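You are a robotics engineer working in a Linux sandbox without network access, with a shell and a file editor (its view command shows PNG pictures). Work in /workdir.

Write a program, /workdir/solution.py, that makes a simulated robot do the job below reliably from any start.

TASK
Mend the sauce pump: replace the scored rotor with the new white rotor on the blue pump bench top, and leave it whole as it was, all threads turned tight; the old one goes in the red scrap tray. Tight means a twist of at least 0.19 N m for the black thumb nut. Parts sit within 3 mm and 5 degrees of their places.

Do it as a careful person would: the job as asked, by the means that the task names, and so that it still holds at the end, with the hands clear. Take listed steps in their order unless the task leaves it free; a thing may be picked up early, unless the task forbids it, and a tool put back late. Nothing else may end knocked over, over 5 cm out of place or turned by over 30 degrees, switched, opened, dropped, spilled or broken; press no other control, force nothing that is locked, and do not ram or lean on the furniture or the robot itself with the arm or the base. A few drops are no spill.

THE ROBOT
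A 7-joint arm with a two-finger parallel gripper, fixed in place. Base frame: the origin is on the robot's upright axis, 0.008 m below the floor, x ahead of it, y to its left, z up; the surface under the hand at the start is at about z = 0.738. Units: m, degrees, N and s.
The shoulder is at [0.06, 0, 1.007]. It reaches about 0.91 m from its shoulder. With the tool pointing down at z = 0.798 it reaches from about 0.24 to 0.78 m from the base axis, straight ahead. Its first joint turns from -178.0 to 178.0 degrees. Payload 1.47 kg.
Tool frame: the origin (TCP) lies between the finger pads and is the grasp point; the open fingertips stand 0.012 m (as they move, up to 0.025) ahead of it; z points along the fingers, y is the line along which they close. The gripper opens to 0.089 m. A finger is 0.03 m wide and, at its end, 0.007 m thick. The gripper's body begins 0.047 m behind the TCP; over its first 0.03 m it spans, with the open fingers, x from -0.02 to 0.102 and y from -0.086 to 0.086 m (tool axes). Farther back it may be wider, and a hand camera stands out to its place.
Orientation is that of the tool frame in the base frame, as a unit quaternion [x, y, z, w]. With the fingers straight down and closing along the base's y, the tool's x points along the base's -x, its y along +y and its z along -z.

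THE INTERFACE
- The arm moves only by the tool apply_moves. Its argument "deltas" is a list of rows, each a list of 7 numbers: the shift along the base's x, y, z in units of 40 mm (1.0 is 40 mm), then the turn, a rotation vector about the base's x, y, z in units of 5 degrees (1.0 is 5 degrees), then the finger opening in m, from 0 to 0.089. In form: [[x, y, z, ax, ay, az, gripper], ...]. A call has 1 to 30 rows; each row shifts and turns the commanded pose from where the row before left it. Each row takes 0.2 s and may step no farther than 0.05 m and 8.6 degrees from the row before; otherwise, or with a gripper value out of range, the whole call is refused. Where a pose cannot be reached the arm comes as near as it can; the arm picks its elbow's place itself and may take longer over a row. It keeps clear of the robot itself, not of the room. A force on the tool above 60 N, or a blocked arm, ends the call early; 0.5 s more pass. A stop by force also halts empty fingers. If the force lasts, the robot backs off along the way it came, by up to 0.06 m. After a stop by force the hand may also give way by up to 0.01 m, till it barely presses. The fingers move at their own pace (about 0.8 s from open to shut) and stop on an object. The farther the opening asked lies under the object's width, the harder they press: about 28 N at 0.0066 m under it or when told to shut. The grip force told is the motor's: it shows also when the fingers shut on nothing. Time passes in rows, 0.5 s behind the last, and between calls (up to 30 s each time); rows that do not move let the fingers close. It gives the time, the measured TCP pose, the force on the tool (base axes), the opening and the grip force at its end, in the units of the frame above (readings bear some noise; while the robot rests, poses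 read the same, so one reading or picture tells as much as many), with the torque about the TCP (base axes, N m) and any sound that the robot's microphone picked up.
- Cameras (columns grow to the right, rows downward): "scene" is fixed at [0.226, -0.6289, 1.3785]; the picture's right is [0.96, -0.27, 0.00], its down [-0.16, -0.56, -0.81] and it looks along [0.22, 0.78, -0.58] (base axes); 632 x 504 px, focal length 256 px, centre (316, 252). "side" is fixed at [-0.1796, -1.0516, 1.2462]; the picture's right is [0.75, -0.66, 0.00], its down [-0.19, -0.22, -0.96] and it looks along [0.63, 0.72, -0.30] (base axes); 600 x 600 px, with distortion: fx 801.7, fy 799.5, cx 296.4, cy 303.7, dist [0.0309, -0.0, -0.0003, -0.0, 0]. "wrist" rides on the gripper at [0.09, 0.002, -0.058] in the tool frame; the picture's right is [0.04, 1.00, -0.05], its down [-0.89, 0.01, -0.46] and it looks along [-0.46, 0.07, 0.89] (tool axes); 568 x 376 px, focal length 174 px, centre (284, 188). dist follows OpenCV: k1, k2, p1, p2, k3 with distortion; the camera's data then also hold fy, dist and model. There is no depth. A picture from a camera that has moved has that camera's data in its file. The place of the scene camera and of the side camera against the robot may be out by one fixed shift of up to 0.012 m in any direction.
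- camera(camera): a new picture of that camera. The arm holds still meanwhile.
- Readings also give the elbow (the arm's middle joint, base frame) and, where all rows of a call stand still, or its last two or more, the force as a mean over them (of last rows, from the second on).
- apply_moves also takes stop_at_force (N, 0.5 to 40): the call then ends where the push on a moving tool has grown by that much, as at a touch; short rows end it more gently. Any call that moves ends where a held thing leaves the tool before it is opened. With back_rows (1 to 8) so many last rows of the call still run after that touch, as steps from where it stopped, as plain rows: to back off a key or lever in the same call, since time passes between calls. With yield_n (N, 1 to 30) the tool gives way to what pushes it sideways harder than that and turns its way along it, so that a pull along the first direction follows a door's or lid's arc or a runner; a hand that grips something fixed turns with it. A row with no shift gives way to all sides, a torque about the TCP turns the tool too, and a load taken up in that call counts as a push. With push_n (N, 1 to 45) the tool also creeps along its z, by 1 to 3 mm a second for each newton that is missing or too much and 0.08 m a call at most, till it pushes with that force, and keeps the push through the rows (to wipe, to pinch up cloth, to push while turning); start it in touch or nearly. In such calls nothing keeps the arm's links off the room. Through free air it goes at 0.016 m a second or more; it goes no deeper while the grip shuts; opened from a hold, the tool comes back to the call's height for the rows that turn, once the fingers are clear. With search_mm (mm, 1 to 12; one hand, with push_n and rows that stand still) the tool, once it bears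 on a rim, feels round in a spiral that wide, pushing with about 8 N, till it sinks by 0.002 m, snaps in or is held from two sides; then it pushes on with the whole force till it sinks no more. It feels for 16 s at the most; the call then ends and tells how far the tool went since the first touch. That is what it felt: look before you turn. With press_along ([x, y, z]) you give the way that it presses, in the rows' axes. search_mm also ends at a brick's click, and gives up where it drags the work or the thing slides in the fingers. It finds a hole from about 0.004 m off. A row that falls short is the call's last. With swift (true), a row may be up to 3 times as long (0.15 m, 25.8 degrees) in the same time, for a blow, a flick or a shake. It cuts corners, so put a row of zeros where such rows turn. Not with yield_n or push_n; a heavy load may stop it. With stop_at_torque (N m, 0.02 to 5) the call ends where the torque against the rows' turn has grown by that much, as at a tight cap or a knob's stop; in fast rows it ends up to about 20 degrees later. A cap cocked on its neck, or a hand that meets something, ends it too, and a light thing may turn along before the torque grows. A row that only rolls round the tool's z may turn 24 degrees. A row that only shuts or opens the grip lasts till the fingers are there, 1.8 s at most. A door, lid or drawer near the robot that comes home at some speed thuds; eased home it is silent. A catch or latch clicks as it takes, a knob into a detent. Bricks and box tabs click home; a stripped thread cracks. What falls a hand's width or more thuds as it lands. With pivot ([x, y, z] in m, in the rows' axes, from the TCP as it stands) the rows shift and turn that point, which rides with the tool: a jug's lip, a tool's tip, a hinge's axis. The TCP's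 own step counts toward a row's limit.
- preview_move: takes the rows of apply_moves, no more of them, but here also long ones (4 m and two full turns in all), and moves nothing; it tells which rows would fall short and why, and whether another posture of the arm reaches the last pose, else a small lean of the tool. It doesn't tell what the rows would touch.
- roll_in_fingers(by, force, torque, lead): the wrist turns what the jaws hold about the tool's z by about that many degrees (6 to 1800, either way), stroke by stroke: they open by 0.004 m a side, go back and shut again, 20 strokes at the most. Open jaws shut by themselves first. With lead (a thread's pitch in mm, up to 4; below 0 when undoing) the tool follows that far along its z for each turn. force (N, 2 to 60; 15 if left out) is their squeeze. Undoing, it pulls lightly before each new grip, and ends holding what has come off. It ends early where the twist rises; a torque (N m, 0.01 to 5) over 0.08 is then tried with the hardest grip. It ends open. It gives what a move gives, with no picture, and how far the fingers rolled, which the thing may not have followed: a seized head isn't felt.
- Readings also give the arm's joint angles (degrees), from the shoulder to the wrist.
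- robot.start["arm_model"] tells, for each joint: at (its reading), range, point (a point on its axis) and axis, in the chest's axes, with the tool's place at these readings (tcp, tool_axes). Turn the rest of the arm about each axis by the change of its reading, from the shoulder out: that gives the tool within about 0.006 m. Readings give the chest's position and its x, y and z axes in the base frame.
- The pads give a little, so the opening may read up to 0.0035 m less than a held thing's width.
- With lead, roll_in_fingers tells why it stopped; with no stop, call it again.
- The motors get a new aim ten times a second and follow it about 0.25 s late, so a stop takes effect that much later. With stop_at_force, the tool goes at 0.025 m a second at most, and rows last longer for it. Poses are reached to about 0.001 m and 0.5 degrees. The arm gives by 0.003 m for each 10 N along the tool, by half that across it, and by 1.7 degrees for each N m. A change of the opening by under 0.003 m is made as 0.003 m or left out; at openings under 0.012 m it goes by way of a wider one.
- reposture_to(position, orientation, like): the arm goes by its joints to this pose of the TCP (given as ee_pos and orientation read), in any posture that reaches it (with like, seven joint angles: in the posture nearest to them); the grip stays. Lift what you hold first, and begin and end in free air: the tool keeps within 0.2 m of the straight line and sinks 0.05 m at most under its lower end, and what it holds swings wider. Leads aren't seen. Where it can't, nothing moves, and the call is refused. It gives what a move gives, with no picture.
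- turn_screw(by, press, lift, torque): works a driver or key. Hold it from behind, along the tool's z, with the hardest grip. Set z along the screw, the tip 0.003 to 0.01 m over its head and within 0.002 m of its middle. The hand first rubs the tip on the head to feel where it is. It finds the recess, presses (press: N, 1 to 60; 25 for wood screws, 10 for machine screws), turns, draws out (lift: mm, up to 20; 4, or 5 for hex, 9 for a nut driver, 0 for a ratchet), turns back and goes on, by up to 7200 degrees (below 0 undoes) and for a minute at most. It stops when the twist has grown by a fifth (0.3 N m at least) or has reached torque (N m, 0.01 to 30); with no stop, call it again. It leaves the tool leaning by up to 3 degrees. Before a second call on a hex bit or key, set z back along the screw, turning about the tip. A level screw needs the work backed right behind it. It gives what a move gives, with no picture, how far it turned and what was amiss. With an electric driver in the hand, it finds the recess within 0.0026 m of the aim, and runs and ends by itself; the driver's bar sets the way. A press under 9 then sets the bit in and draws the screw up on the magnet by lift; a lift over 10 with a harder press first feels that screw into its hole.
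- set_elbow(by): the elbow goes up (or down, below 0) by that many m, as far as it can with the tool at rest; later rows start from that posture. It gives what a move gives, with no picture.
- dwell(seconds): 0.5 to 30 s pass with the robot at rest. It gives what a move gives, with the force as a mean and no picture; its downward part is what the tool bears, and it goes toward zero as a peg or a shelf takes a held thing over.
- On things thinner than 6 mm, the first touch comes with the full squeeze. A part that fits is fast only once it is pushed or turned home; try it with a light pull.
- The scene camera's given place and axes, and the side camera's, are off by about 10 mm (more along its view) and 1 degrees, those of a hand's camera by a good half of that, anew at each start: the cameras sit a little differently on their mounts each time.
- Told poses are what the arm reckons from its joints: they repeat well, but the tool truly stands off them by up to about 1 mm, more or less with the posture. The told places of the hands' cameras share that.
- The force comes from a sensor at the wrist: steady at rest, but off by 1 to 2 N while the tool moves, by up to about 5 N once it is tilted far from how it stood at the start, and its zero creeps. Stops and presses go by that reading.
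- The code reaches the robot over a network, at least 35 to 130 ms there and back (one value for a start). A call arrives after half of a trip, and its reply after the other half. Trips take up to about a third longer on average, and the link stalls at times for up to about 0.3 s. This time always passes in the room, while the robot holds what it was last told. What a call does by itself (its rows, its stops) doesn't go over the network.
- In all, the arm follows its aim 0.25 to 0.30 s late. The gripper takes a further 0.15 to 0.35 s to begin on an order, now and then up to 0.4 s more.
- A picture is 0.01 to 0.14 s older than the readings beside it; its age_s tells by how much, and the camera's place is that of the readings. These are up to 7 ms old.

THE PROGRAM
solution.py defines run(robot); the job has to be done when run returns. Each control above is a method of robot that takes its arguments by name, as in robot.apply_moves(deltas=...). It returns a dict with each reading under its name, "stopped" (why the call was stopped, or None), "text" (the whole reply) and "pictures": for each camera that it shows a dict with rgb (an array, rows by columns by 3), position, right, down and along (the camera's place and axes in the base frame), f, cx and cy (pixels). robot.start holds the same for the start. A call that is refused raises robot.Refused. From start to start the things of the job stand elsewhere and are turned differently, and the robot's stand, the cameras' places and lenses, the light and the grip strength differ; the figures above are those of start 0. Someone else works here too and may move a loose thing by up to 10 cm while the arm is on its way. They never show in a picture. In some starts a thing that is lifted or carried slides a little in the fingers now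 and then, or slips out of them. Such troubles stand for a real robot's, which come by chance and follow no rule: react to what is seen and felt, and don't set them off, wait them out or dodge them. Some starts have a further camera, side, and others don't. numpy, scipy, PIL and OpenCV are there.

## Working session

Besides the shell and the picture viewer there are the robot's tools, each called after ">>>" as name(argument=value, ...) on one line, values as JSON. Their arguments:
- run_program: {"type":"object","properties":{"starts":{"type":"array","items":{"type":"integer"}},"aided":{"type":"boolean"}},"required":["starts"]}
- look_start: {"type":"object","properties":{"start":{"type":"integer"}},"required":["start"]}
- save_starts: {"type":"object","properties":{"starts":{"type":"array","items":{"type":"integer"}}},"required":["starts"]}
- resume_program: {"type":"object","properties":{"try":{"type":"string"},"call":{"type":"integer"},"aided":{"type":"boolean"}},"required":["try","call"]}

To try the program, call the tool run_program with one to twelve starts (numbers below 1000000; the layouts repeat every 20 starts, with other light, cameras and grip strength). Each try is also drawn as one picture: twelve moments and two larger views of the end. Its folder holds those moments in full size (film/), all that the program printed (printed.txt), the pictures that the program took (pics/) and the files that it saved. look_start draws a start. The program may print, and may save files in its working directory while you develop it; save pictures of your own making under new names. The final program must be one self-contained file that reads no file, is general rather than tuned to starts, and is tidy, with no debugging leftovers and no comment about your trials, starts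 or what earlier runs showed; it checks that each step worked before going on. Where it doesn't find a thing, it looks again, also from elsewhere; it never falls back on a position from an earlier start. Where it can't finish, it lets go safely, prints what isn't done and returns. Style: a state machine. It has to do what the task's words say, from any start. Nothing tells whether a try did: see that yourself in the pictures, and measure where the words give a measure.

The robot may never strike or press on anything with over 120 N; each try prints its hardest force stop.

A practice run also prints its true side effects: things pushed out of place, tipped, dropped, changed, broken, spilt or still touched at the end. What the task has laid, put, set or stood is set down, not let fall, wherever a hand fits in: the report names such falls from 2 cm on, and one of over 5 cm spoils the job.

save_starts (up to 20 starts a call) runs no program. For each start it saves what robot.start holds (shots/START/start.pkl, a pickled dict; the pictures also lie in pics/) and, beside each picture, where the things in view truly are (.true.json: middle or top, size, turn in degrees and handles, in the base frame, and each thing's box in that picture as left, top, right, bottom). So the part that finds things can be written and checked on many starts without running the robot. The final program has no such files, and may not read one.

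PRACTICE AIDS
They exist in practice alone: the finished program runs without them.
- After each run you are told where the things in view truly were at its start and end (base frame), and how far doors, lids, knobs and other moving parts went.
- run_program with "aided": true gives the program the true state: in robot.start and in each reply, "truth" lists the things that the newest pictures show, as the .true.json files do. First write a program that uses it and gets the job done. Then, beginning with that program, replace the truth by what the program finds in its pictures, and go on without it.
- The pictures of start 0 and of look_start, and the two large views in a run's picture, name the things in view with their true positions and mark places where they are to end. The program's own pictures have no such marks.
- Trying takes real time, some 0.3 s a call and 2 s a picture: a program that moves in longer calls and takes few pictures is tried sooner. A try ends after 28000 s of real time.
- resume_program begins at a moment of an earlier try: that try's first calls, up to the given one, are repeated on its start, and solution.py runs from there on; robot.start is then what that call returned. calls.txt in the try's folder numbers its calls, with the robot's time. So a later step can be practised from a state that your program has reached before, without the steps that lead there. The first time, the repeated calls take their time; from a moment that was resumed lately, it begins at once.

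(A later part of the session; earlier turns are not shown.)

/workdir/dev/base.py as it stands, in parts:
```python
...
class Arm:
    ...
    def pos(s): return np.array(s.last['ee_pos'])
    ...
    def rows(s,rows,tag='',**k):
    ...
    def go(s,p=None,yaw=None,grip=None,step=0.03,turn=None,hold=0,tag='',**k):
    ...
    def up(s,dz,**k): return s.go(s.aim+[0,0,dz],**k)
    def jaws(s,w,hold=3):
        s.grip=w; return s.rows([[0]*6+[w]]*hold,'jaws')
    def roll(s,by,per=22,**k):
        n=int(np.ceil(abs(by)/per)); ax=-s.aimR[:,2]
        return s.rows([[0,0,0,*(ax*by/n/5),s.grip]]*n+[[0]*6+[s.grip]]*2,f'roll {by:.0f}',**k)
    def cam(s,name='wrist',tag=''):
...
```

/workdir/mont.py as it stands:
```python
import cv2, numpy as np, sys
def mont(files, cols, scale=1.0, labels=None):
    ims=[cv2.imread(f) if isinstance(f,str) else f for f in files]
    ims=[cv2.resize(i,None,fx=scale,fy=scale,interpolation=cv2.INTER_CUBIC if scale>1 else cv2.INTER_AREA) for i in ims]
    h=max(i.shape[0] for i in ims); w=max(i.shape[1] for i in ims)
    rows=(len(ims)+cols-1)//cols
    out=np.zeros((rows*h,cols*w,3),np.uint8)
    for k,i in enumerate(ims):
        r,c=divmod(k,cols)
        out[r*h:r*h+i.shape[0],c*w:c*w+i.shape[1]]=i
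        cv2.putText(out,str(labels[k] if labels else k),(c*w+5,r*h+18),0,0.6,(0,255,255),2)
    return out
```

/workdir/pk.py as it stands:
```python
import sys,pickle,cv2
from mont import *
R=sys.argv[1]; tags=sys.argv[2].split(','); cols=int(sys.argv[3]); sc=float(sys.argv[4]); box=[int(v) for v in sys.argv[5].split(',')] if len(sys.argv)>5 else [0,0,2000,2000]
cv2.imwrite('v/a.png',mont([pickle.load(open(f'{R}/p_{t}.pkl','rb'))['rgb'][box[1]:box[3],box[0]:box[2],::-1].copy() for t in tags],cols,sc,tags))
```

```bash
cd /workdir; cat > dev/e8.py <<'E'
np.set_printoptions(suppress=True)
def said(a):
    return ' | '.join(l for l in a.last['text'].split('\n') if not l.startswith(('chest','elbow','joint','orient','clock','ee_pos','force','torque','opening','gripper_f','mean f')))
def run(robot):
    a=Arm(robot); z0=0.738
    c=np.array([0.691,-0.149,0.845]); s=np.array([0.6898,-0.172,0]); s2=np.array([0.6922,-0.126,0])
    a.quiet=True
    for mode in (0,1):
      for dx,dy,dyaw in [(1.5,0,0),(0,-2,0),(-2,2,2),(3,0,0)]:
        p=s+[dx/1e3,dy/1e3,0]
        a.go([p[0],p[1],0.892],yaw=-93+dyaw); t0=a.last['clock']
        r=a.go([p[0],p[1],0.86],step=0.003,stop_at_force=4)
        print(mode,dx,dy,dyaw,'first',((a.pos-s)*1e3).round(1),a.F)
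        if mode==0:
            for k in range(5):
                r=a.go([*a.aim[:2],0.86],step=0.003,stop_at_force=10)
                print('    ',((a.pos-s)*1e3).round(1),a.F)
                if not r['stopped']: break
        else:
            a.rows([[0]*7]*3,push_n=8,search_mm=3)
            print('    ',((a.pos-s)*1e3).round(1),a.F,a.last['torque'],said(a),a.last['clock']-t0)
        a.go([*a.aim[:2],0.892],step=0.005)
    a.go([s[0],s[1],0.892],yaw=-93)
    r=a.go([s[0],s[1],0.83],step=0.003,stop_at_force=8)
    a.rows([[0]*7]*3,push_n=8,search_mm=3)
    print('    ',((a.pos-s)*1e3).round(1),a.F,a.last['torque'],said(a))
    a.jaws(0.038,1)
    a.up(0.07)
    for p,spot,off in ((s,[0.50,0.03],[0,0]),(s2,[0.50,0.11],[0.0015,0])):
        a.quiet=True
        a.go([*spot,0.92],grip=0.045,yaw=-93)
        a.go([*spot,z0+0.028])
        a.jaws(0)
        a.go([*spot,0.92]); a.go([p[0]+off[0],p[1],0.92]); a.go([p[0]+off[0],p[1],0.885])
        a.quiet=False
        a.go([*a.aim[:2],0.855],step=0.002,stop_at_force=4)
        for k in range(7):
            a.up(-0.0015,hold=2)
        a.jaws(0.045,1)
        a.up(0.05)
    a.cam(tag='a')
E
cat dev/base.py dev/e8.py > solution.py
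```

```text
(no output)
```

>>> resume_program(try="009_start0", call=216, aided=true)

```text
start 0: the program ran to its end; ended at 563 s after 80 calls; force stops 0; side effects: none; picture: runs/010_start0/film.png
truly, at the start (base frame, m): white rotor middle [0.569, -0.164, 0.753], turned 20.0 degrees; pump cover middle [0.691, -0.149, 0.845], turned -93.0 degrees; black thumb nut middle [0.696, -0.065, 0.849], turned 20.0 degrees; black thumb nut middle [0.687, -0.233, 0.849], turned 127.0 degrees; scrap tray top [0.564, -0.389, 0.742], turned 124.0 degrees; red scrap tray middle [0.564, -0.389, 0.753], turned 124.0 degrees
truly, at the end (base frame, m): white rotor middle [0.692, -0.126, 0.819], turned -3.0 degrees; white rotor middle [0.69, -0.172, 0.819], turned 87.0 degrees; pump cover middle [0.621, 0.13, 0.748], turned 177.0 degrees; red rotor cap middle [0.693, -0.126, 0.843], turned -93.0 degrees; red rotor cap middle [0.69, -0.172, 0.843], turned -93.0 degrees; black thumb nut middle [0.66, 0.03, 0.747], turned -30.0 degrees; black thumb nut middle [0.581, 0.029, 0.747], turned 170.0 degrees; scored rotor middle [0.563, -0.389, 0.757], turned -93.0 degrees; scrap tray top [0.564, -0.389, 0.742], turned 124.0 degrees; leaflet middle [0.932, -0.144, 0.871], turned -111.0 degrees; red scrap tray middle [0.564, -0.389, 0.753], turned 124.0 degrees
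861.6] F [-1.6 -1.3  5.7] T [0.15, -0.03, 0.0] op 25.6/28 yaw -93.1 tilt 0.1,0.2 J7 -90 
>> 528 go  [ 690.1 -172.5  861.6] F [-2.6 -1.2  7.3] T [0.14, 0.01, 0.0] op 25.6/27 yaw -93.1 tilt 0.1,0.2 J7 -90 
>> 529 go  [ 690.1 -172.5  861.5] F [-4.4 -0.8 10.1] T [0.14, 0.04, 0.0] op 25.6/28 yaw -93.1 tilt 0.1,0.2 J7 -90 
>> 530 go  [ 690.1 -172.5  861.5] F [-5.3 -0.6 11.6] T [0.16, 0.07, 0.0] op 25.6/28 yaw -93.1 tilt 0.2,0.3 J7 -90 
>> 532 go  [ 690.1 -172.6  861.5] F [-6.8 -0.4 14.4] T [0.18, 0.11, 0.0] op 25.6/28 yaw -93.2 tilt 0.2,0.3 J7 -90 
>> 533 go  [ 690.1 -172.6  861.5] F [-7.7 -0.2 15.9] T [0.2, 0.14, 0.0] op 25.6/28 yaw -93.2 tilt 0.2,0.2 J7 -90 
>> 534 jaws [ 690.6 -172.9  861.1] F [-1.  -1.   1.3] T [0.16, -0.09, 0.01] op 45.6/0 yaw -93.1 tilt 0.0,0.5 J7 -90 
>> 536 go  [ 689.9 -172.2  901.2] F [-0.7 -1.1  0. ] T [0.16, -0.1, -0.01] op 45.2/0 yaw -93.1 tilt 0.0,0.5 J7 -91 
>> 550 go  [ 693.7 -126.3  869.8] F [-1.1 -0.8  0.7] T [0.13, -0.05, 0.0] op 25.6/28 yaw -93.1 tilt 0.0,0.3 J7 -86 stopped in row 10: the force on the tool changed by as much as was asked; the commanded pose now lies on the row's line, as far along as the tool got
>> 552 go  [ 693.6 -126.1  869.6] F [-1.5 -0.9  2.2] T [0.11, -0.04, 0.0] op 25.6/28 yaw -93.1 tilt -0.1,-0.2 J7 -86 
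>> 553 go  [ 693.1 -126.2  869. ] F [-2.7 -0.8  3.8] T [0.13, -0.01, 0.0] op 25.6/29 yaw -93.1 tilt -0.1,-0.2 J7 -86 
>> 554 go  [ 692.9 -126.3  868.5] F [-5.5 -0.4  6.3] T [0.14, 0.07, 0.0] op 25.6/28 yaw -93.1 tilt -0.3,-0.2 J7 -86 
>> 555 go  [ 692.8 -126.5  862.9] F [-3.5 -1.1  0.8] T [0.15, 0.0, 0.01] op 25.6/28 yaw -93.2 tilt -0.3,-0.2 J7 -85 
>> 556 go  [ 692.8 -126.4  862.6] F [-4.7 -1.2  2.1] T [0.14, 0.03, 0.01] op 25.6/28 yaw -93.2 tilt -0.3,-0.2 J7 -85 
>> 558 go  [ 692.8 -126.4  862.4] F [-5.7 -1.2  3.6] T [0.14, 0.0, 0.0] op 25.6/28 yaw -93.2 tilt -0.2,-0.2 J7 -85 
>> 559 go  [ 692.8 -126.4  862.2] F [-7.5 -1.   6.6] T [0.17, 0.04, 0.01] op 25.6/28 yaw -93.2 tilt -0.2,-0.2 J7 -85 
>> 561 jaws [ 692.8 -126.5  862.3] F [-0.8 -1.1  0.9] T [0.16, -0.09, 0.01] op 45.6/0 yaw -93.1 tilt -0.1,-0.1 J7 -85 
>> 562 go  [ 693.8 -125.6  910.2] F [-0.7 -1.3  0.5] T [0.18, -0.09, 0.0] op 45.6/0 yaw -93.1 tilt -0.1,-0.1 J7 -86 
cam wrist a rotor [0.692,-0.126,0.819] y-3 t0; rotor [0.69,-0.172,0.819] y87 t0; cover [0.621,0.13,0.748] y177 t0; cap [0.693,-0.126,0.843] y-93 t0; cap [0.69,-0.172,0.843] y-93 t0; nut [0.66,0.03,0.747] y-30 t0; nut [0.581,0.029,0.747] y170 t0; rotor [0.563,-0.389,0.757] y-93 t0
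```

```bash
cd /workdir; R=$(ls -d runs/* | tail -1); echo $R; grep -v '^cam' $R/printed.txt | sed 's/yaw.*J7 -*[0-9]*//' | cut -c1-260;  tail -1 $R/calls.txt
```

```text
runs/010_start0
0 1.5 0 0 first [  0.7   0.  872.3] [-1.4 -0.7  0.7]
     [  0.8   0.  872.6] [-1.3 -0.7  0.7]
     [  0.6   0.  860. ] [-3.7 -0.7  1. ]
0 0 -2 0 first [  0.5  -1.3 872.2] [-0.8 -0.2  0.6]
     [  0.4  -1.6 872.6] [-0.5  0.7  1.2]
     [  0.5  -1.7 873. ] [-0.7  1.4  1.7]
     [  0.6  -1.5 873. ] [-0.9  0.2  1.1]
     [  0.8  -1.2 872.6] [-1.   0.5  1.1]
     [  0.5  -1.6 872.9] [-1.   1.2  1.6]
0 -2 2 2 first [ -1.3   1.1 872.9] [-0.5 -1.5  1.4]
     [ -0.3   0.  861.2] [ 3.3 -2.9  1.6]
0 3 0 0 first [  2.    0.6 873.5] [-1.4 -0.9  0.6]
     [  2.1   0.3 873.6] [-2.2 -0.7  0.9]
     [  1.6   0.2 873.3] [-1.7 -0.9  0.5]
     [  1.9  -0.3 873.8] [-2.9 -0.7  1.8]
     [  2.   -0.2 873.7] [-2.9 -1.   1.4]
     [  1.6   0.5 873.3] [-1.3 -0.6  0.5]
1 1.5 0 0 first [  1.9  -0.4 873.2] [-1.4 -1.   0.6]
     [  0.2  -0.4 843.9] [-1.87 -0.71  3.16] [0.16, -0.09, 0.01] the tool went since the first touch: [-0.0012, 0.0001, -0.029] | stopped in row 3: it sank and bears again, or is held from two sides; the commanded pose is now the measured one 6.400000000000034
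1 0 -2 0 first [  0.3  -0.7 871.9] [-0.8 -0.2  0.7]
     [  0.4  -0.4 843.9] [-1.86  0.43  3.82] [0.15, -0.12, 0.0] the tool went since the first touch: [0.0001, 0.0004, -0.0282] | stopped in row 3: it sank and bears again, or is held from two sides; the commanded pose is now the measured one 6.699999999999989
1 -2 2 2 first [ -1.8   1.1 873.3] [-1.  -2.   1.2]
     [  0.2  -0.5 843.9] [-0.9  -2.36  3.26] [0.1, -0.14, 0.01] the tool went since the first touch: [0.0014, -0.0011, -0.0286] | stopped in row 3: it sank and bears again, or is held from two sides; the commanded pose is now the measured one 6.699999999999989
1 3 0 0 first [  3.3   0.  883.2] [-1.1 -0.9  0.4]
     [  0.1   0.1 843.8] [-2.49 -0.9   3.05] [0.13, -0.12, 0.0] the tool went since the first touch: [-0.0022, 0.0004, -0.0301] | stopped in row 3: it sank and bears again, or is held from two sides; the commanded pose is now the measured one 6.899999999999977
     [  0.5   0.1 843.9] [-0.62 -1.27  7.16] [0.3, -0.13, 0.0] the tool went since the first touch: [0.0001, 0.0002, 0.0001]
>> 524 go  [ 689.7 -172.1  861.6] F [-0.8 -1.1  0.9] T [0.16, -0.07, 0.0] op 25.6/28  stopped in row 13: the force on the tool changed by as much as was asked; the commanded pose now lies on the row's line, as far along as the tool got
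>> 526 go  [ 689.9 -172.4  861.7] F [-0.5 -1.5  2.5] T [0.14, -0.06, 0.01] op 25.6/28  
>> 527 go  [ 690.  -172.4  861.6] F [-1.6 -1.3  5.7] T [0.15, -0.03, 0.0] op 25.6/28  
>> 528 go  [ 690.1 -172.5  861.6] F [-2.6 -1.2  7.3] T [0.14, 0.01, 0.0] op 25.6/27  
>> 529 go  [ 690.1 -172.5  861.5] F [-4.4 -0.8 10.1] T [0.14, 0.04, 0.0] op 25.6/28  
>> 530 go  [ 690.1 -172.5  861.5] F [-5.3 -0.6 11.6] T [0.16, 0.07, 0.0] op 25.6/28  
>> 532 go  [ 690.1 -172.6  861.5] F [-6.8 -0.4 14.4] T [0.18, 0.11, 0.0] op 25.6/28  
>> 533 go  [ 690.1 -172.6  861.5] F [-7.7 -0.2 15.9] T [0.2, 0.14, 0.0] op 25.6/28  
>> 534 jaws [ 690.6 -172.9  861.1] F [-1.  -1.   1.3] T [0.16, -0.09, 0.01] op 45.6/0  
>> 536 go  [ 689.9 -172.2  901.2] F [-0.7 -1.1  0. ] T [0.16, -0.1, -0.01] op 45.2/0  
>> 550 go  [ 693.7 -126.3  869.8] F [-1.1 -0.8  0.7] T [0.13, -0.05, 0.0] op 25.6/28  stopped in row 10: the force on the tool changed by as much as was asked; the commanded pose now lies on the row's line, as far along as the tool got
>> 552 go  [ 693.6 -126.1  869.6] F [-1.5 -0.9  2.2] T [0.11, -0.04, 0.0] op 25.6/28  
>> 553 go  [ 693.1 -126.2  869. ] F [-2.7 -0.8  3.8] T [0.13, -0.01, 0.0] op 25.6/29  
>> 554 go  [ 692.9 -126.3  868.5] F [-5.5 -0.4  6.3] T [0.14, 0.07, 0.0] op 25.6/28  
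>> 555 go  [ 692.8 -126.5  862.9] F [-3.5 -1.1  0.8] T [0.15, 0.0, 0.01] op 25.6/28  
>> 556 go  [ 692.8 -126.4  862.6] F [-4.7 -1.2  2.1] T [0.14, 0.03, 0.01] op 25.6/28  
>> 558 go  [ 692.8 -126.4  862.4] F [-5.7 -1.2  3.6] T [0.14, 0.0, 0.0] op 25.6/28  
>> 559 go  [ 692.8 -126.4  862.2] F [-7.5 -1.   6.6] T [0.17, 0.04, 0.01] op 25.6/28  
>> 561 jaws [ 692.8 -126.5  862.3] F [-0.8 -1.1  0.9] T [0.16, -0.09, 0.01] op 45.6/0  
>> 562 go  [ 693.8 -125.6  910.2] F [-0.7 -1.3  0.5] T [0.18, -0.09, 0.0] op 45.6/0  
296 562.5 s camera
```

```bash
cd /workdir; cat > dev/e9.py <<'E'
np.set_printoptions(suppress=True)
def run(robot):
    a=Arm(robot); z0=0.738
    c=np.array([0.691,-0.149,0.845]); s=np.array([0.6898,-0.172,0]); s2=np.array([0.6922,-0.126,0])
    n1=np.array([0.6955,-0.0651,0.849]); n2=np.array([0.6868,-0.233,0.849])
    for p in (s,s2):
        a.quiet=True
        a.go([p[0],p[1],0.90],grip=0.0); a.go([p[0],p[1],0.88])
        a.quiet=False
        a.up(-0.012,step=0.002,stop_at_force=3)
        for f in (12,20,30,42):
            r=a.rows([[0]*7]*6,f'push {f}',push_n=f)
            if r.get('heard'): break
        a.quiet=True
        a.up(0.03)
    a.go([0.62,0.13,0.93],yaw=177,grip=0.055)
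    a.go([0.6204,0.1298,0.7708])
    a.jaws(0)
    a.go([0.6204,0.1298,0.93])
    a.go([c[0],c[1],0.93],yaw=-93)
    a.cam(tag='a')
    for dx,dy,dyaw in [(0,0,0),(1.5,0,0),(0,2,0),(0,0,1),(3,-2,0),(0,0,2),(0,0,0)]:
        p=c+[dx/1e3,dy/1e3,0]
        a.go([p[0],p[1],0.892],yaw=-93+dyaw,hold=2); t0=a.last['clock']
        r=a.go([p[0],p[1],0.86],step=0.003,stop_at_force=4)
        print(dx,dy,dyaw,'first',((a.pos-c*[1,1,0])*1e3).round(1),a.F,round(a.yaw,1))
        a.quiet=False
        a.rows([[0]*7]*3,push_n=8,search_mm=4)
        a.quiet=True
        last=a.pos
        a.go([*a.aim[:2],0.892],step=0.005)
    a.go([*a.aim[:2],0.86],step=0.003,stop_at_force=4)
    a.rows([[0]*7]*3,push_n=8,search_mm=4)
    a.jaws(0.055,1); a.up(0.06)
    a.go([0.581,0.029,0.93],grip=0.05,yaw=174)
    a.go([0.581,0.029,0.7657]); a.jaws(0); a.go([0.581,0.029,0.93])
    a.go([n2[0],n2[1],0.93],turn=a.j7+100)
    a.quiet=False
    a.cam(tag='b')
    a.go([n2[0],n2[1],0.89])
    a.go([n2[0],n2[1],0.865],step=0.002,stop_at_force=3)
    a.cam(tag='c')
E
cat dev/base.py dev/e9.py > solution.py
```

```text
(no output)
```

>>> resume_program(try="010_start0", call=296, aided=true)

```text
start 0: the program ran to its end; ended at 745 s after 63 calls; force stops 0; side effects: pump nut right is still touched; picture: runs/011_start0/film.png
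truly, at the start (base frame, m): white rotor middle [0.569, -0.164, 0.753], turned 20.0 degrees; pump cover middle [0.691, -0.149, 0.845], turned -93.0 degrees; black thumb nut middle [0.696, -0.065, 0.849], turned 20.0 degrees; black thumb nut middle [0.687, -0.233, 0.849], turned 127.0 degrees; scrap tray top [0.564, -0.389, 0.742], turned 124.0 degrees; red scrap tray middle [0.564, -0.389, 0.753], turned 124.0 degrees
truly, at the end (base frame, m): white rotor middle [0.692, -0.126, 0.819], turned -3.0 degrees; white rotor middle [0.69, -0.172, 0.819], turned 87.0 degrees; pump cover middle [0.692, -0.15, 0.845], turned -93.0 degrees; red rotor cap middle [0.692, -0.126, 0.842], turned -93.0 degrees; red rotor cap middle [0.69, -0.172, 0.842], turned -93.0 degrees; black thumb nut middle [0.66, 0.03, 0.747], turned -30.0 degrees; black thumb nut middle [0.682, -0.216, 0.854], turned -42.0 degrees; scored rotor middle [0.563, -0.389, 0.757], turned -93.0 degrees; scrap tray top [0.564, -0.389, 0.742], turned 124.0 degrees; red scrap tray middle [0.564, -0.389, 0.753], turned 124.0 degrees; leaflet middle [0.932, -0.144, 0.871], turned -111.0 degrees
ommanded pose is now the measured one
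0 2 0 first [  0.7   1.  866.5] [-1.7 -3.6 -3.9] -93.2
>> 656  [ 690.  -149.2  864.1] F [-0.7 -1.4  2.5] T [0.12, 0.14, 0.32] op 35.2/28 yaw -93.4 tilt 0.5,0.1 J7 -90 the tool went since the first touch: [-0.0019, -0.0008, -0.0017]
0 0 1 first [ -1.2  -3.3 879.4] [-1.  -0.9 -3.7] -92.8
>> 666  [ 691.  -149.6  863.9] F [-0.5 -0.6  1. ] T [0.19, -0.19, -0.02] op 34.8/28 yaw -93.1 tilt -0.2,0.0 J7 -91 the tool went since the first touch: [0.001, 0.0026, -0.0155] | stopped in row 3: it sank and bears again, or is held from two sides; the commanded pose is now the measured one
3 -2 0 first [  3.9  -2.  879.2] [-0.7 -1.3 -3.7] -93.2
>> 676  [ 691.9 -148.5  863.5] F [-1.8 -1.1  0.7] T [0.05, -0.08, -0.02] op 34.8/28 yaw -93.1 tilt -0.2,0.0 J7 -91 the tool went since the first touch: [-0.0031, 0.0026, -0.0155] | stopped in row 3: it sank and bears again, or is held from two sides; the commanded pose is now the measured one
0 0 2 first [  0.7  -0.1 878.8] [ 0.3 -0.7 -3.8] -91.5
>> 688  [ 691.1 -147.8  863.6] F [-0.1  0.   1.1] T [0.05, -0.15, -0.04] op 34.8/28 yaw -93.0 tilt -0.1,-0.2 J7 -91 the tool went since the first touch: [-0.0011, 0.0014, -0.015] | stopped in row 3: it sank and bears again, or is held from two sides; the commanded pose is now the measured one
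0 0 0 first [ -0.1  -0.6 863.8] [-0.8 -1.1 -4.2] -93.0
>> 712  [ 690.6 -148.4  864.2] F [-0.3 -1.1  2.5] T [0.12, -0.05, -0.94] op 35.6/27 yaw -91.1 tilt 1.2,0.1 J7 -93 the tool went since the first touch: [-0.0004, 0.0013, 0.0004]
cam wrist b rotor [0.692,-0.126,0.819] y-3 t0; rotor [0.69,-0.172,0.819] y87 t0; cover [0.692,-0.15,0.845] y-93 t0; cap [0.692,-0.126,0.842] y-93 t0; cap [0.69,-0.172,0.842] y-93 t0; nut [0.66,0.03,0.747] y-30 t0; nut [0.683,-0.216,0.912] y-42 t0; rotor [0.563,-0.389,0.757] y-93 t0
>> 742 go  [ 687.  -233.   890.2] F [-1.1 -1.1  0.9] T [0.17, -0.16, -0.01] op 28.3/28 yaw -74.5 tilt 0.1,0.1 J7 -118 
>> 744 go  [ 687.3 -233.2  872.9] F [-1.4 -1.   1.5] T [0.16, -0.13, 0.01] op 28.3/28 yaw -74.0 tilt 0.1,0.1 J7 -119 stopped in row 11: the force on the tool changed by as much as was asked; the commanded pose now lies on the row's line, as far along as the tool got
cam wrist c rotor [0.692,-0.126,0.819] y-3 t0; rotor [0.69,-0.172,0.819] y87 t0; cover [0.692,-0.15,0.845] y-93 t0; cap [0.692,-0.126,0.842] y-93 t0; cap [0.69,-0.172,0.842] y-93 t0; nut [0.66,0.03,0.747] y-30 t0; nut [0.682,-0.216,0.854] y-42 t0; rotor [0.563,-0.389,0.757] y-93 t0
```

```bash
cd /workdir; R=$(ls -d runs/* | tail -1); echo $R; grep -v '^cam' $R/printed.txt | sed 's/tilt.*J7 -*[0-9]*//; s/the commanded pose.*//' | cut -c1-230;  tail -1 $R/calls.txt
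```

```text
runs/011_start0
>> 568 go  [ 689.9 -172.1  874.2] F [-0.7 -1.2  1.3] T [0.18, -0.06, 0.0] op 0.0/22 yaw -93.0  stopped in row 7: the force on the tool changed by as much as was asked; 
>> 570 push 12 [ 690.2 -172.2  873.9] F [-3.6 -0.8  9.9] T [0.2, 0.04, 0.0] op 0.0/22 yaw -93.0  
>> 572 push 20 [ 690.2 -172.3  873.7] F [-7.7 -0.  18.4] T [0.2, 0.12, 0.0] op 0.0/22 yaw -93.0  
>> 573 push 30 [ 690.  -172.2  872.4] F [-14.4   1.3  27.9] T [0.28, 0.3, 0.02] op 0.0/22 yaw -93.0  heard: snap
>> 578 go  [ 692.1 -126.7  874.1] F [-1.  -0.9  1.8] T [0.13, -0.09, 0.0] op 0.0/22 yaw -93.0  stopped in row 3: the force on the tool changed by as much as was asked; 
>> 580 push 12 [ 692.3 -126.7  873.8] F [-5.9 -0.4 10.2] T [0.15, 0.06, 0.0] op 0.0/22 yaw -93.0  
>> 582 push 20 [ 692.3 -126.8  873.6] F [-11.1   0.2  18.9] T [0.17, 0.19, 0.0] op 0.0/21 yaw -93.0  
>> 584 push 30 [ 692.4 -126.5  873.3] F [-16.5   0.9  28.2] T [0.19, 0.32, 0.01] op 0.0/22 yaw -93.0  
>> 586 push 42 [ 692.  -126.3  872.5] F [-22.4   1.4  39.6] T [0.24, 0.5, 0.03] op 0.0/22 yaw -93.0  heard: snap
0 0 0 first [  0.9   0.  864.2] [-1.4 -1.  -4.1] -93.1
>> 620  [ 691.1 -149.4  863.7] F [-0.  -1.2  2.6] T [0.33, 0.18, 1.27] op 35.2/28 yaw -94.8  the tool went since the first touch: [-0.0007, 0.0002, -0.0002]
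1.5 0 0 first [ -1.7  -0.1 879.5] [-1.3 -0.4 -4. ] -95.4
>> 633  [ 689.3 -147.9  872.4] F [-1.7  1.1  2.2] T [0.13, -0.12, 0.01] op 34.8/28 yaw -94.3  the tool went since the first touch: [-0.0005, 0.0015, -0.0066] | stopped in row 3: it sank and bears again, or is held from two sides; 
0 2 0 first [  0.7   1.  866.5] [-1.7 -3.6 -3.9] -93.2
>> 656  [ 690.  -149.2  864.1] F [-0.7 -1.4  2.5] T [0.12, 0.14, 0.32] op 35.2/28 yaw -93.4  the tool went since the first touch: [-0.0019, -0.0008, -0.0017]
0 0 1 first [ -1.2  -3.3 879.4] [-1.  -0.9 -3.7] -92.8
>> 666  [ 691.  -149.6  863.9] F [-0.5 -0.6  1. ] T [0.19, -0.19, -0.02] op 34.8/28 yaw -93.1  the tool went since the first touch: [0.001, 0.0026, -0.0155] | stopped in row 3: it sank and bears again, or is held from two sides; 
3 -2 0 first [  3.9  -2.  879.2] [-0.7 -1.3 -3.7] -93.2
>> 676  [ 691.9 -148.5  863.5] F [-1.8 -1.1  0.7] T [0.05, -0.08, -0.02] op 34.8/28 yaw -93.1  the tool went since the first touch: [-0.0031, 0.0026, -0.0155] | stopped in row 3: it sank and bears again, or is held from two sides;
0 0 2 first [  0.7  -0.1 878.8] [ 0.3 -0.7 -3.8] -91.5
>> 688  [ 691.1 -147.8  863.6] F [-0.1  0.   1.1] T [0.05, -0.15, -0.04] op 34.8/28 yaw -93.0  the tool went since the first touch: [-0.0011, 0.0014, -0.015] | stopped in row 3: it sank and bears again, or is held from two sides; 
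0 0 0 first [ -0.1  -0.6 863.8] [-0.8 -1.1 -4.2] -93.0
>> 712  [ 690.6 -148.4  864.2] F [-0.3 -1.1  2.5] T [0.12, -0.05, -0.94] op 35.6/27 yaw -91.1  the tool went since the first touch: [-0.0004, 0.0013, 0.0004]
>> 742 go  [ 687.  -233.   890.2] F [-1.1 -1.1  0.9] T [0.17, -0.16, -0.01] op 28.3/28 yaw -74.5  
>> 744 go  [ 687.3 -233.2  872.9] F [-1.4 -1.   1.5] T [0.16, -0.13, 0.01] op 28.3/28 yaw -74.0  stopped in row 11: the force on the tool changed by as much as was asked; 
359 744.5 s camera
```

```bash
cd /workdir; R=runs/011_start0; grep '^cam' $R/printed.txt | cut -c1-330; ls $R/film; tail -12 $R/calls.txt | tr '\n' ';'; python3 pk.py $R a,b,c 3 1.0 100,0,470,376
```

```text
cam wrist b rotor [0.692,-0.126,0.819] y-3 t0; rotor [0.69,-0.172,0.819] y87 t0; cover [0.692,-0.15,0.845] y-93 t0; cap [0.692,-0.126,0.842] y-93 t0; cap [0.69,-0.172,0.842] y-93 t0; nut [0.66,0.03,0.747] y-30 t0; nut [0.683,-0.216,0.912] y-42 t0; rotor [0.563,-0.389,0.757] y-93 t0
cam wrist c rotor [0.692,-0.126,0.819] y-3 t0; rotor [0.69,-0.172,0.819] y87 t0; cover [0.692,-0.15,0.845] y-93 t0; cap [0.692,-0.126,0.842] y-93 t0; cap [0.69,-0.172,0.842] y-93 t0; nut [0.66,0.03,0.747] y-30 t0; nut [0.682,-0.216,0.854] y-42 t0; rotor [0.563,-0.389,0.757] y-93 t0
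00_404s.png
01_426s.png
02_451s.png
03_476s.png
04_506s.png
05_534s.png
06_564s.png
07_594s.png
08_626s.png
09_660s.png
10_712s.png
11_745s.png
348 726.1 s apply_moves;349 727.5 s apply_moves;350 728.7 s apply_moves;351 731.7 s apply_moves;352 733.5 s apply_moves;353 735.3 s apply_moves;354 737.1 s apply_moves;355 740.5 s apply_moves;356 740.6 s camera;357 741.6 s apply_moves;358 744.4 s apply_moves;359 744.5 s camera;
```

View /workdir/v/a.png

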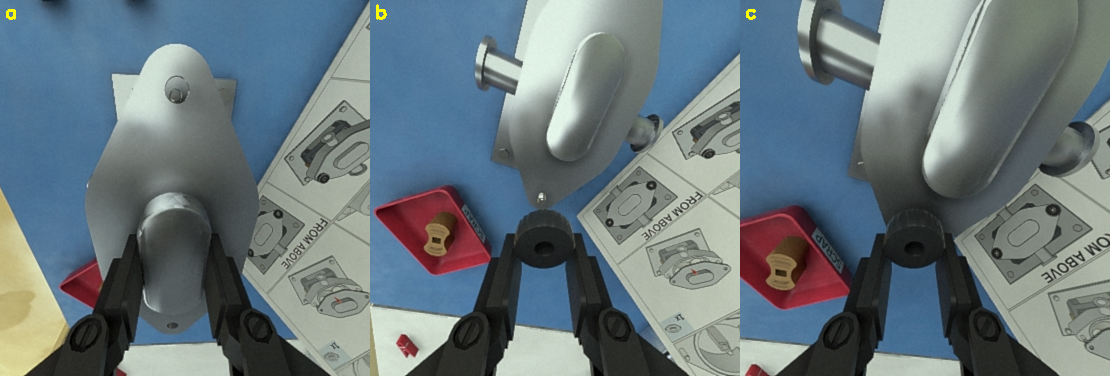

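```bash
cd /workdir; python3 -c "
import pickle
for t in pickle.load(open('runs/011_start0/p_a.pkl','rb'))['truth']: print(t['name'],t.get('centre'),t['yaw'])
"; cat > dev/e10.py <<'E'
np.set_printoptions(suppress=True)
def run(robot):
    a=Arm(robot); z0=0.738
    n1=np.array([0.6955,-0.0651,0.849]); n2=np.array([0.6868,-0.233,0.849])
    a.cam(tag='a'); a.cam('side',tag='a2')
    a.go([0.581,0.029,0.85]); a.cam(tag='a3')
    nuts=[t['centre'] for t in a.truth if 'nut' in t['name']]
    for n,q in zip((n2,n1),nuts):
        a.quiet=True
        a.go([q[0],q[1],0.93],grip=0.05,yaw=174)
        a.go([q[0],q[1],0.7657]); a.jaws(0); 
        a.quiet=False; a.cam(tag='b0'); a.quiet=True
        a.go([q[0],q[1],0.93])
        a.go([n[0],n[1],0.93],turn=a.j7+100)
        a.quiet=False
        a.cam(tag='b')
        a.go([n[0],n[1],0.89])
        a.go([n[0],n[1],0.865],step=0.002,stop_at_force=3)
        a.cam(tag='c')
        a.rows([[0]*7]*3,push_n=4)
        for k in range(14):
            a.up(-0.0007)
            r=a.roll(-200,per=12,stop_at_torque=0.15)
            if k<2: a.cam(tag=f'd{k}')
            if r['stopped']: break
            a.quiet=True
            if k==0:
                a.quiet=False
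                z=a.aim.copy()
                r=a.up(0.004,step=0.002,stop_at_force=3,tag='pull')
                a.go(z)
                if not r['stopped']: return
                a.quiet=True
            a.jaws(0.04,1); a.roll(200); a.go([n[0],n[1],a.pos[2]]); a.jaws(0)
            a.quiet=False
        for k in range(6):
            a.roll(-4,per=2)
        a.cam(tag='e')
        a.jaws(0.045,1); a.up(0.06)
E
cat dev/base.py dev/e10.py > solution.py
```

```text
white rotor [0.692, -0.126, 0.819] -3.0
white rotor [0.69, -0.172, 0.819] 87.0
pump cover [0.691, -0.148, 0.9] -93.0
red rotor cap [0.692, -0.126, 0.842] -93.0
red rotor cap [0.69, -0.172, 0.842] -93.0
black thumb nut [0.66, 0.03, 0.747] -30.0
black thumb nut [0.581, 0.029, 0.747] 170.0
scored rotor [0.563, -0.389, 0.757] -93.0
scrap tray None 124.0
leaflet [0.932, -0.144, 0.871] -111.0
red scrap tray [0.564, -0.389, 0.753] 124.0
```

>>> resume_program(try="011_start0", call=351, aided=true)

```text
start 0: the program ran to its end; ended at 757 s after 21 calls; force stops 0; side effects: none; picture: runs/012_start0/film.png
truly, at the start (base frame, m): white rotor middle [0.569, -0.164, 0.753], turned 20.0 degrees; pump cover middle [0.691, -0.149, 0.845], turned -93.0 degrees; black thumb nut middle [0.696, -0.065, 0.849], turned 20.0 degrees; black thumb nut middle [0.687, -0.233, 0.849], turned 127.0 degrees; scrap tray top [0.564, -0.389, 0.742], turned 124.0 degrees; red scrap tray middle [0.564, -0.389, 0.753], turned 124.0 degrees
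truly, at the end (base frame, m): pump cover middle [0.692, -0.15, 0.845], turned -93.0 degrees; black thumb nut middle [0.719, 0.046, 0.747], turned -30.0 degrees; black thumb nut middle [0.581, 0.029, 0.747], turned 170.0 degrees; scored rotor middle [0.563, -0.389, 0.757], turned -93.0 degrees; scrap tray top [0.564, -0.389, 0.742], turned 124.0 degrees; red scrap tray middle [0.564, -0.389, 0.753], turned 124.0 degrees; leaflet middle [0.932, -0.144, 0.871], turned -111.0 degrees
 [580.3  29.2 850.3] F [-1.1 -1.   0.8] T [0.16, -0.16, -0.01] op 49.7/0 yaw 174.0 tilt 0.1,0.2 J7 13 
cam wrist a3 rotor [0.692,-0.126,0.819] y-3 t0; rotor [0.69,-0.172,0.819] y87 t0; cover [0.692,-0.15,0.845] y-93 t0; cap [0.692,-0.126,0.842] y-93 t0; cap [0.69,-0.172,0.842] y-93 t0; nut [0.66,0.03,0.747] y-30 t0; nut [0.581,0.029,0.747] y170 t0; rotor [0.563,-0.389,0.757] y-93 t0
cam wrist b0 rotor [0.692,-0.126,0.819] y-3 t0; rotor [0.69,-0.172,0.819] y87 t0; cover [0.692,-0.15,0.845] y-93 t0; cap [0.692,-0.126,0.842] y-93 t0; cap [0.69,-0.172,0.842] y-93 t0; nut [0.719,0.046,0.747] y-30 t0; nut [0.581,0.029,0.747] y170 t0; rotor [0.563,-0.389,0.757] y-93 t0
cam wrist b rotor [0.692,-0.126,0.819] y-3 t0; rotor [0.69,-0.172,0.819] y87 t0; cover [0.692,-0.15,0.845] y-93 t0; cap [0.692,-0.126,0.842] y-93 t0; cap [0.69,-0.172,0.842] y-93 t0; nut [0.719,0.046,0.747] y-30 t0; nut [0.581,0.029,0.747] y170 t0; rotor [0.563,-0.389,0.757] y-93 t0
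>> 746 go  [ 686.7 -233.3  889.7] F [-1.3 -1.5  0.9] T [0.21, -0.19, -0.02] op 0.0/23 yaw -72.9 tilt -0.1,-0.2 J7 -118 
>> 748 go  [ 687.  -232.7  874.3] F [-1.5 -0.9  1.4] T [0.16, -0.13, 0.01] op 0.0/22 yaw -72.9 tilt -0.1,-0.2 J7 -118 stopped in row 10: the force on the tool changed by as much as was asked; the commanded pose now lies on the row's line, as far along as the tool got
cam wrist c rotor [0.692,-0.126,0.819] y-3 t0; rotor [0.69,-0.172,0.819] y87 t0; cover [0.692,-0.15,0.845] y-93 t0; cap [0.692,-0.126,0.842] y-93 t0; cap [0.69,-0.172,0.842] y-93 t0; nut [0.719,0.046,0.747] y-30 t0; nut [0.581,0.029,0.747] y170 t0; rotor [0.563,-0.389,0.757] y-93 t0
>> 750  [ 687.1 -232.7  874.3] F [-2.  -0.8  3.2] T [0.15, -0.1, 0.01] op 0.0/23 yaw -72.9 tilt -0.1,-0.3 J7 -118 
>> 751 go  [ 687.  -232.9  874.3] F [-3.  -0.5  5.3] T [0.15, -0.08, 0.0] op 0.0/22 yaw -72.9 tilt 0.1,0.1 J7 -118 
>> 755 roll -200 [ 686.6 -232.9  874.3] F [-3.2 -0.5  6.6] T [0.19, -0.11, 0.0] op 0.0/22 yaw 86.9 tilt -0.1,-0.2 J7 69 
cam wrist d0 rotor [0.692,-0.126,0.819] y-3 t0; rotor [0.69,-0.172,0.819] y87 t0; cover [0.692,-0.15,0.845] y-93 t0; cap [0.692,-0.126,0.842] y-93 t0; cap [0.69,-0.172,0.842] y-93 t0; nut [0.719,0.046,0.747] y-30 t0; nut [0.581,0.029,0.747] y170 t0; rotor [0.563,-0.389,0.757] y-93 t0
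>> 756 go pull [ 687.  -232.8  875.5] F [-0.8 -1.2  1.1] T [0.17, -0.12, -0.01] op 0.0/23 yaw 87.2 tilt -0.2,-0.2 J7 69 
>> 757 go  [ 687.3 -232.9  874.6] F [-2.6 -0.5  4.1] T [0.15, -0.11, 0.0] op 0.0/23 yaw 87.2 tilt -0.2,-0.2 J7 69
```

```bash
cd /workdir; R=$(ls -d runs/* | tail -1); echo $R; sed 's/tilt.*J7 -*[0-9]*//; s/the commanded pose.*//; s/\(rotor\|cap\|cover\) \[[^;]*;\? \?//g' $R/printed.txt | grep -v '>> [0-9]* go  ' | cut -c1-200;  tail -1 $R/calls.txt
```

```text
runs/012_start0
cam wrist a nut [0.66,0.03,0.747] y-30 t0; nut [0.581,0.029,0.747] y170 t0; 
cam side a2 nut [0.66,0.03,0.747] y-30 t0; nut [0.581,0.029,0.747] y170 t0; 
cam wrist a3 nut [0.66,0.03,0.747] y-30 t0; nut [0.581,0.029,0.747] y170 t0; 
cam wrist b0 nut [0.719,0.046,0.747] y-30 t0; nut [0.581,0.029,0.747] y170 t0; 
cam wrist b nut [0.719,0.046,0.747] y-30 t0; nut [0.581,0.029,0.747] y170 t0; 
cam wrist c nut [0.719,0.046,0.747] y-30 t0; nut [0.581,0.029,0.747] y170 t0; 
>> 750  [ 687.1 -232.7  874.3] F [-2.  -0.8  3.2] T [0.15, -0.1, 0.01] op 0.0/23 yaw -72.9  
>> 755 roll -200 [ 686.6 -232.9  874.3] F [-3.2 -0.5  6.6] T [0.19, -0.11, 0.0] op 0.0/22 yaw 86.9  
cam wrist d0 nut [0.719,0.046,0.747] y-30 t0; nut [0.581,0.029,0.747] y170 t0; 
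>> 756 go pull [ 687.  -232.8  875.5] F [-0.8 -1.2  1.1] T [0.17, -0.12, -0.01] op 0.0/23 yaw 87.2  
372 757.2 s apply_moves
```

```bash
cd /workdir; cat >> dev/base.py <<'E'
np.set_printoptions(suppress=True)
_log=open('log.txt','w')
def print(*a): _log.write(' '.join(str(x) for x in a)+'\n'); _log.flush()
E
cat > dev/e10.py <<'E'
def run(robot):
    a=Arm(robot); z0=0.738
    n1=np.array([0.6955,-0.0651,0.849]); n2=np.array([0.6868,-0.233,0.849])
    a.quiet=True
    a.cam(tag='a')
    for n,off in zip((n2,n1),([0,0],[0.0012,0])):
        a.quiet=True
        a.go([0.6,0.03,0.93],grip=0.05,yaw=174); a.cam(tag='a')
        for k in range(3):
            q=[t['centre'] for t in a.truth if 'nut' in t['name'] and t['centre'][2]<0.8][0]
            a.go([q[0],q[1],0.80]); a.cam(tag='a')
        a.go([q[0],q[1],0.7657]); a.jaws(0); 
        if a.last['opening']<0.02: return
        a.go([q[0],q[1],0.93])
        a.go([n[0]+off[0],n[1],0.93],turn=a.j7+100)
        a.quiet=False
        a.cam(tag='b')
        a.go([n[0]+off[0],n[1],0.89])
        a.go([n[0]+off[0],n[1],0.865],step=0.002,stop_at_force=3)
        a.cam(tag='c')
        a.rows([[0]*7]*3,push_n=4)
        for k in range(14):
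            a.quiet=True
            a.up(-0.0007)
            a.quiet=False
            r=a.roll(-200,per=12,stop_at_torque=0.15)
            if k<2: a.cam(tag=f'd{k}')
            if r['stopped']: break
            a.quiet=True
            if k==0:
                a.quiet=False
                z=a.aim.copy()
                r=a.up(0.005,step=0.002,stop_at_force=3,tag='pull')
                a.go(z)
                if not r['stopped']: return
                a.quiet=True
            a.jaws(0.04,1); a.roll(200); a.go([n[0],n[1],a.pos[2]]); a.jaws(0)
            a.quiet=False
        for k in range(6):
            a.roll(-4,per=2)
        a.cam(tag='e')
        a.jaws(0.045,1); a.up(0.06)
E
cat dev/base.py dev/e10.py > solution.py
```

```text
(no output)
```

>>> resume_program(try="011_start0", call=351, aided=true)

```text
start 0: the program ran to its end; ended at 1046 s after 186 calls; force stops 0; side effects: none; picture: runs/013_start0/film.png
truly, at the start (base frame, m): white rotor middle [0.569, -0.164, 0.753], turned 20.0 degrees; pump cover middle [0.691, -0.149, 0.845], turned -93.0 degrees; black thumb nut middle [0.696, -0.065, 0.849], turned 20.0 degrees; black thumb nut middle [0.687, -0.233, 0.849], turned 127.0 degrees; scrap tray top [0.564, -0.389, 0.742], turned 124.0 degrees; red scrap tray middle [0.564, -0.389, 0.753], turned 124.0 degrees
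truly, at the end (base frame, m): pump cover middle [0.692, -0.15, 0.845], turned -93.0 degrees; black thumb nut middle [0.687, -0.233, 0.848], turned 46.0 degrees; black thumb nut middle [0.696, -0.065, 0.848], turned -117.0 degrees; scored rotor middle [0.563, -0.389, 0.757], turned -93.0 degrees; scrap tray top [0.564, -0.389, 0.742], turned 124.0 degrees; leaflet middle [0.932, -0.144, 0.871], turned -111.0 degrees; red scrap tray middle [0.564, -0.389, 0.753], turned 124.0 degrees
```

```bash
cd /workdir; R=$(ls -d runs/* | tail -1); echo $R; sed 's/tilt.*J7 -*[0-9]*//; s/the commanded pose.*//; s/\(rotor\|cap\|cover\) \[[^;]*;\? \?//g' $R/log.txt | cut -c1-190;  tail -1 $R/calls.txt
```

```text
runs/013_start0
cam wrist b nut [0.688,-0.233,0.912] y84 t0; nut [0.581,0.029,0.747] y170 t0; 
>> 747 go  [ 687.1 -233.4  890. ] F [-1.3 -1.1  0.3] T [0.17, -0.16, 0.01] op 29.6/28 yaw -71.7  
>> 750 go  [ 686.4 -232.7  874.1] F [-3.3  0.  -2.3] T [0.16, -0.18, 0.02] op 29.6/28 yaw -71.6  stopped in row 10: the force on the tool changed by as much as was asked; 
cam wrist c nut [0.687,-0.233,0.856] y84 t0; nut [0.581,0.029,0.747] y170 t0; 
>> 751  [ 686.7 -232.9  874.1] F [-2.6 -0.3  2.7] T [0.19, -0.06, 0.0] op 29.6/28 yaw -71.7  
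>> 756 roll -200 [ 686.7 -233.5  873.3] F [-2.8 -0.2  3.6] T [0.14, -0.07, 0.02] op 29.6/28 yaw 88.4  
cam wrist d0 nut [0.687,-0.233,0.855] y-116 t0; nut [0.581,0.029,0.747] y170 t0; 
>> 758 go pull [ 686.7 -233.5  873.3] F [-1.4 -0.8  0.1] T [0.12, -0.16, -0.01] op 29.6/28 yaw 88.5  stopped in row 3: the force on the tool changed by as much as was asked; 
>> 758 go  [ 686.7 -233.5  873.3] F [-1.5 -2.5  0.4] T [0.11, -0.15, 0.0] op 29.6/28 yaw 88.5  
>> 770 roll -200 [ 686.7 -232.9  872.9] F [-4.7  0.1  1.6] T [0.12, -0.15, 0.02] op 28.9/28 yaw 88.4  
cam wrist d1 nut [0.687,-0.233,0.854] y44 t0; nut [0.581,0.029,0.747] y170 t0; 
>> 783 roll -200 [ 686.5 -233.1  872.2] F [-1.2 -1.3  0.9] T [0.14, -0.18, -0.02] op 29.6/28 yaw 88.5  
>> 795 roll -200 [ 686.7 -233.   871.2] F [-0.8 -1.4  0.5] T [0.17, -0.1, -0.01] op 29.6/29 yaw 88.5  
>> 807 roll -200 [ 686.8 -232.9  870.6] F [-0.4 -1.2  1.1] T [0.15, -0.1, -0.02] op 28.9/28 yaw 88.9  
>> 819 roll -200 [ 686.5 -232.7  869.9] F [-0.7 -1.4  0.7] T [0.18, -0.07, 0.01] op 29.6/28 yaw 88.8  
>> 831 roll -200 [ 686.6 -233.   869.5] F [-0.4 -1.5  1.6] T [0.17, -0.14, -0.01] op 29.6/28 yaw 88.9  
>> 843 roll -200 [ 686.4 -233.2  868.6] F [-3.8 -0.8  0.6] T [0.06, -0.4, 0.0] op 29.3/28 yaw 88.7  
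>> 855 roll -200 [ 686.2 -233.5  866.7] F [-3.8 -0.5  0.6] T [0.11, -0.39, 0.02] op 29.6/28 yaw 88.9  
>> 867 roll -200 [ 686.3 -233.   866.4] F [-0.5 -1.5  1.1] T [0.16, -0.11, -0.02] op 30.0/28 yaw 89.2  
>> 878 roll -200 [ 686.4 -233.   865.8] F [-1.9 -1.   0.5] T [0.22, -0.82, -0.04] op 29.3/28 yaw 111.2  stopped in row 17: the torque grew by the amount asked; 
>> 880 roll -4 [ 686.4 -232.9  865.7] F [-0.8 -2.1  1.4] T [0.15, 0.52, -0.04] op 29.3/28 yaw 108.2  
>> 881 roll -4 [ 686.4 -232.9  865.6] F [-0.6 -2.1  1.6] T [0.44, -0.48, 0.23] op 28.9/28 yaw 104.2  
>> 883 roll -4 [ 686.3 -232.8  865.4] F [ 0.1 -1.9  1.5] T [0.1, -0.74, 0.18] op 28.9/28 yaw 100.2  
>> 884 roll -4 [ 686.3 -232.7  865.1] F [-0.4 -1.5  1.4] T [0.18, 0.53, 0.51] op 28.9/28 yaw 96.3  
>> 886 roll -4 [ 686.4 -232.6  865.1] F [-0.3 -1.8  0.9] T [0.03, -0.08, 0.29] op 28.9/28 yaw 92.6  
>> 887 roll -4 [ 686.4 -232.5  865. ] F [-1.  -1.6  0.9] T [-0.05, -0.92, 0.38] op 29.3/28 yaw 88.7  
cam wrist e nut [0.687,-0.233,0.848] y46 t0; nut [0.581,0.029,0.747] y170 t0; 
>> 888 jaws [ 686.5 -232.2  866.5] F [-0.7 -1.2  0. ] T [0.18, -0.1, 0.0] op 44.9/0 yaw 87.6  
>> 889 go  [ 685.5 -233.   925.5] F [-0.7 -1.   0.5] T [0.15, -0.07, 0.0] op 44.9/0 yaw 87.6  
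cam wrist b nut [0.687,-0.233,0.848] y46 t0; nut [0.698,-0.066,0.912] y-80 t0; 
>> 905 go  [696.9 -64.5 889.2] F [-0.6 -1.3  0.7] T [0.2, -0.07, -0.01] op 30.0/28 yaw -76.5  
>> 908 go  [696.9 -64.5 876.8] F [-1.2 -1.1  1.1] T [0.15, -0.02, -0.01] op 30.0/28 yaw -76.5  stopped in row 9: the force on the tool changed by as much as was asked; 
cam wrist c nut [0.687,-0.233,0.848] y46 t0; nut [0.697,-0.065,0.858] y-80 t0; 
>> 909  [697.  -64.5 877. ] F [-1.8 -1.1  2.9] T [0.16, 0.0, -0.01] op 30.0/28 yaw -76.5  
>> 914 roll -200 [695.7 -66.  873.6] F [-6.9 -2.1  2. ] T [0.24, -0.43, 0.02] op 30.0/28 yaw 83.7  
cam wrist d0 nut [0.687,-0.233,0.848] y46 t0; nut [0.696,-0.065,0.855] y80 t0; 
>> 915 go pull [695.6 -66.  873.6] F [-4.3 -1.3  0.8] T [0.13, -0.09, 0.01] op 30.0/28 yaw 83.3  stopped in row 1: the force on the tool changed by as much as was asked; 
>> 916 go  [695.7 -65.9 873.6] F [-10.1  -3.    0.1] T [0.16, -0.31, 0.0] op 30.0/28 yaw 83.3  
>> 928 roll -200 [695.3 -66.  875.5] F [-5.6 -3.8  2.2] T [0.22, -0.26, 0.01] op 29.6/28 yaw 83.4  
cam wrist d1 nut [0.687,-0.233,0.848] y46 t0; nut [0.696,-0.065,0.854] y-120 t0; 
>> 941 roll -200 [695.4 -66.5 875.4] F [-1.5 -3.6  2.3] T [0.17, -0.11, 0.02] op 28.9/28 yaw 83.5  
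>> 953 roll -200 [695.4 -65.8 874.9] F [-1.7 -3.5  1.9] T [0.17, -0.06, 0.02] op 30.0/28 yaw 83.8  
>> 964 roll -200 [695.5 -65.  873.9] F [-0.5 -1.2  1.2] T [0.15, -0.07, -0.01] op 29.6/28 yaw 84.0  
>> 976 roll -200 [695.4 -65.3 873.5] F [-0.5 -1.   1.3] T [0.11, -0.04, -0.03] op 28.9/28 yaw 84.3  
>> 988 roll -200 [695.6 -65.8 872.4] F [-1.6 -3.5  1.7] T [0.14, -0.05, 0.01] op 30.0/28 yaw 84.0  
>> 1000 roll -200 [695.5 -65.8 872.1] F [-1.3 -2.4  1.5] T [0.13, -0.02, -0.04] op 30.0/28 yaw 84.3  
>> 1012 roll -200 [695.7 -65.3 871.1] F [-0.3 -0.9  1.6] T [0.13, -0.04, -0.03] op 28.9/28 yaw 84.6  
>> 1024 roll -200 [695.3 -65.6 870.5] F [-2.2 -0.6  1.3] T [0.02, -0.32, -0.03] op 30.0/28 yaw 84.6  
>> 1036 roll -200 [695.5 -65.5 869.8] F [-2.1 -0.5  1.7] T [0.27, -0.6, -0.15] op 29.6/28 yaw 101.2  stopped in row 18: the torque grew by the amount asked; 
>> 1037 roll -4 [695.5 -65.5 869.6] F [-0.3 -0.9  2. ] T [0.11, -0.25, 0.21] op 29.6/28 yaw 97.8  
>> 1038 roll -4 [695.5 -65.5 869.6] F [-0.4 -1.4  2.1] T [0.0, 0.5, 0.17] op 29.6/28 yaw 94.0  
>> 1040 roll -4 [695.4 -65.4 869.5] F [-0.3 -1.   1.9] T [0.12, 0.04, 0.34] op 29.6/28 yaw 90.2  
>> 1041 roll -4 [695.5 -65.3 869.4] F [-0.5 -1.   1.7] T [0.22, -0.45, 0.24] op 29.6/27 yaw 86.2  
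>> 1043 roll -4 [695.8 -64.9 869.3] F [ 0.5 -0.1  1.8] T [0.09, -0.32, 0.39] op 29.3/27 yaw 82.3  
>> 1044 roll -4 [695.8 -65.  869.2] F [1.4 1.3 1.6] T [0.22, 0.7, 0.33] op 28.9/28 yaw 78.3  
cam wrist e nut [0.687,-0.233,0.848] y46 t0; nut [0.696,-0.065,0.848] y-117 t0; 
>> 1045 jaws [695.5 -65.8 869.3] F [0.4 0.1 0.7] T [0.12, -0.05, 0.0] op 45.2/0 yaw 77.7  
>> 1046 go  [695.3 -65.9 929.5] F [-0.5 -1.3  0.7] T [0.18, -0.04, 0.01] op 45.2/0 yaw 77.7  
537 1046.3 s apply_moves
```

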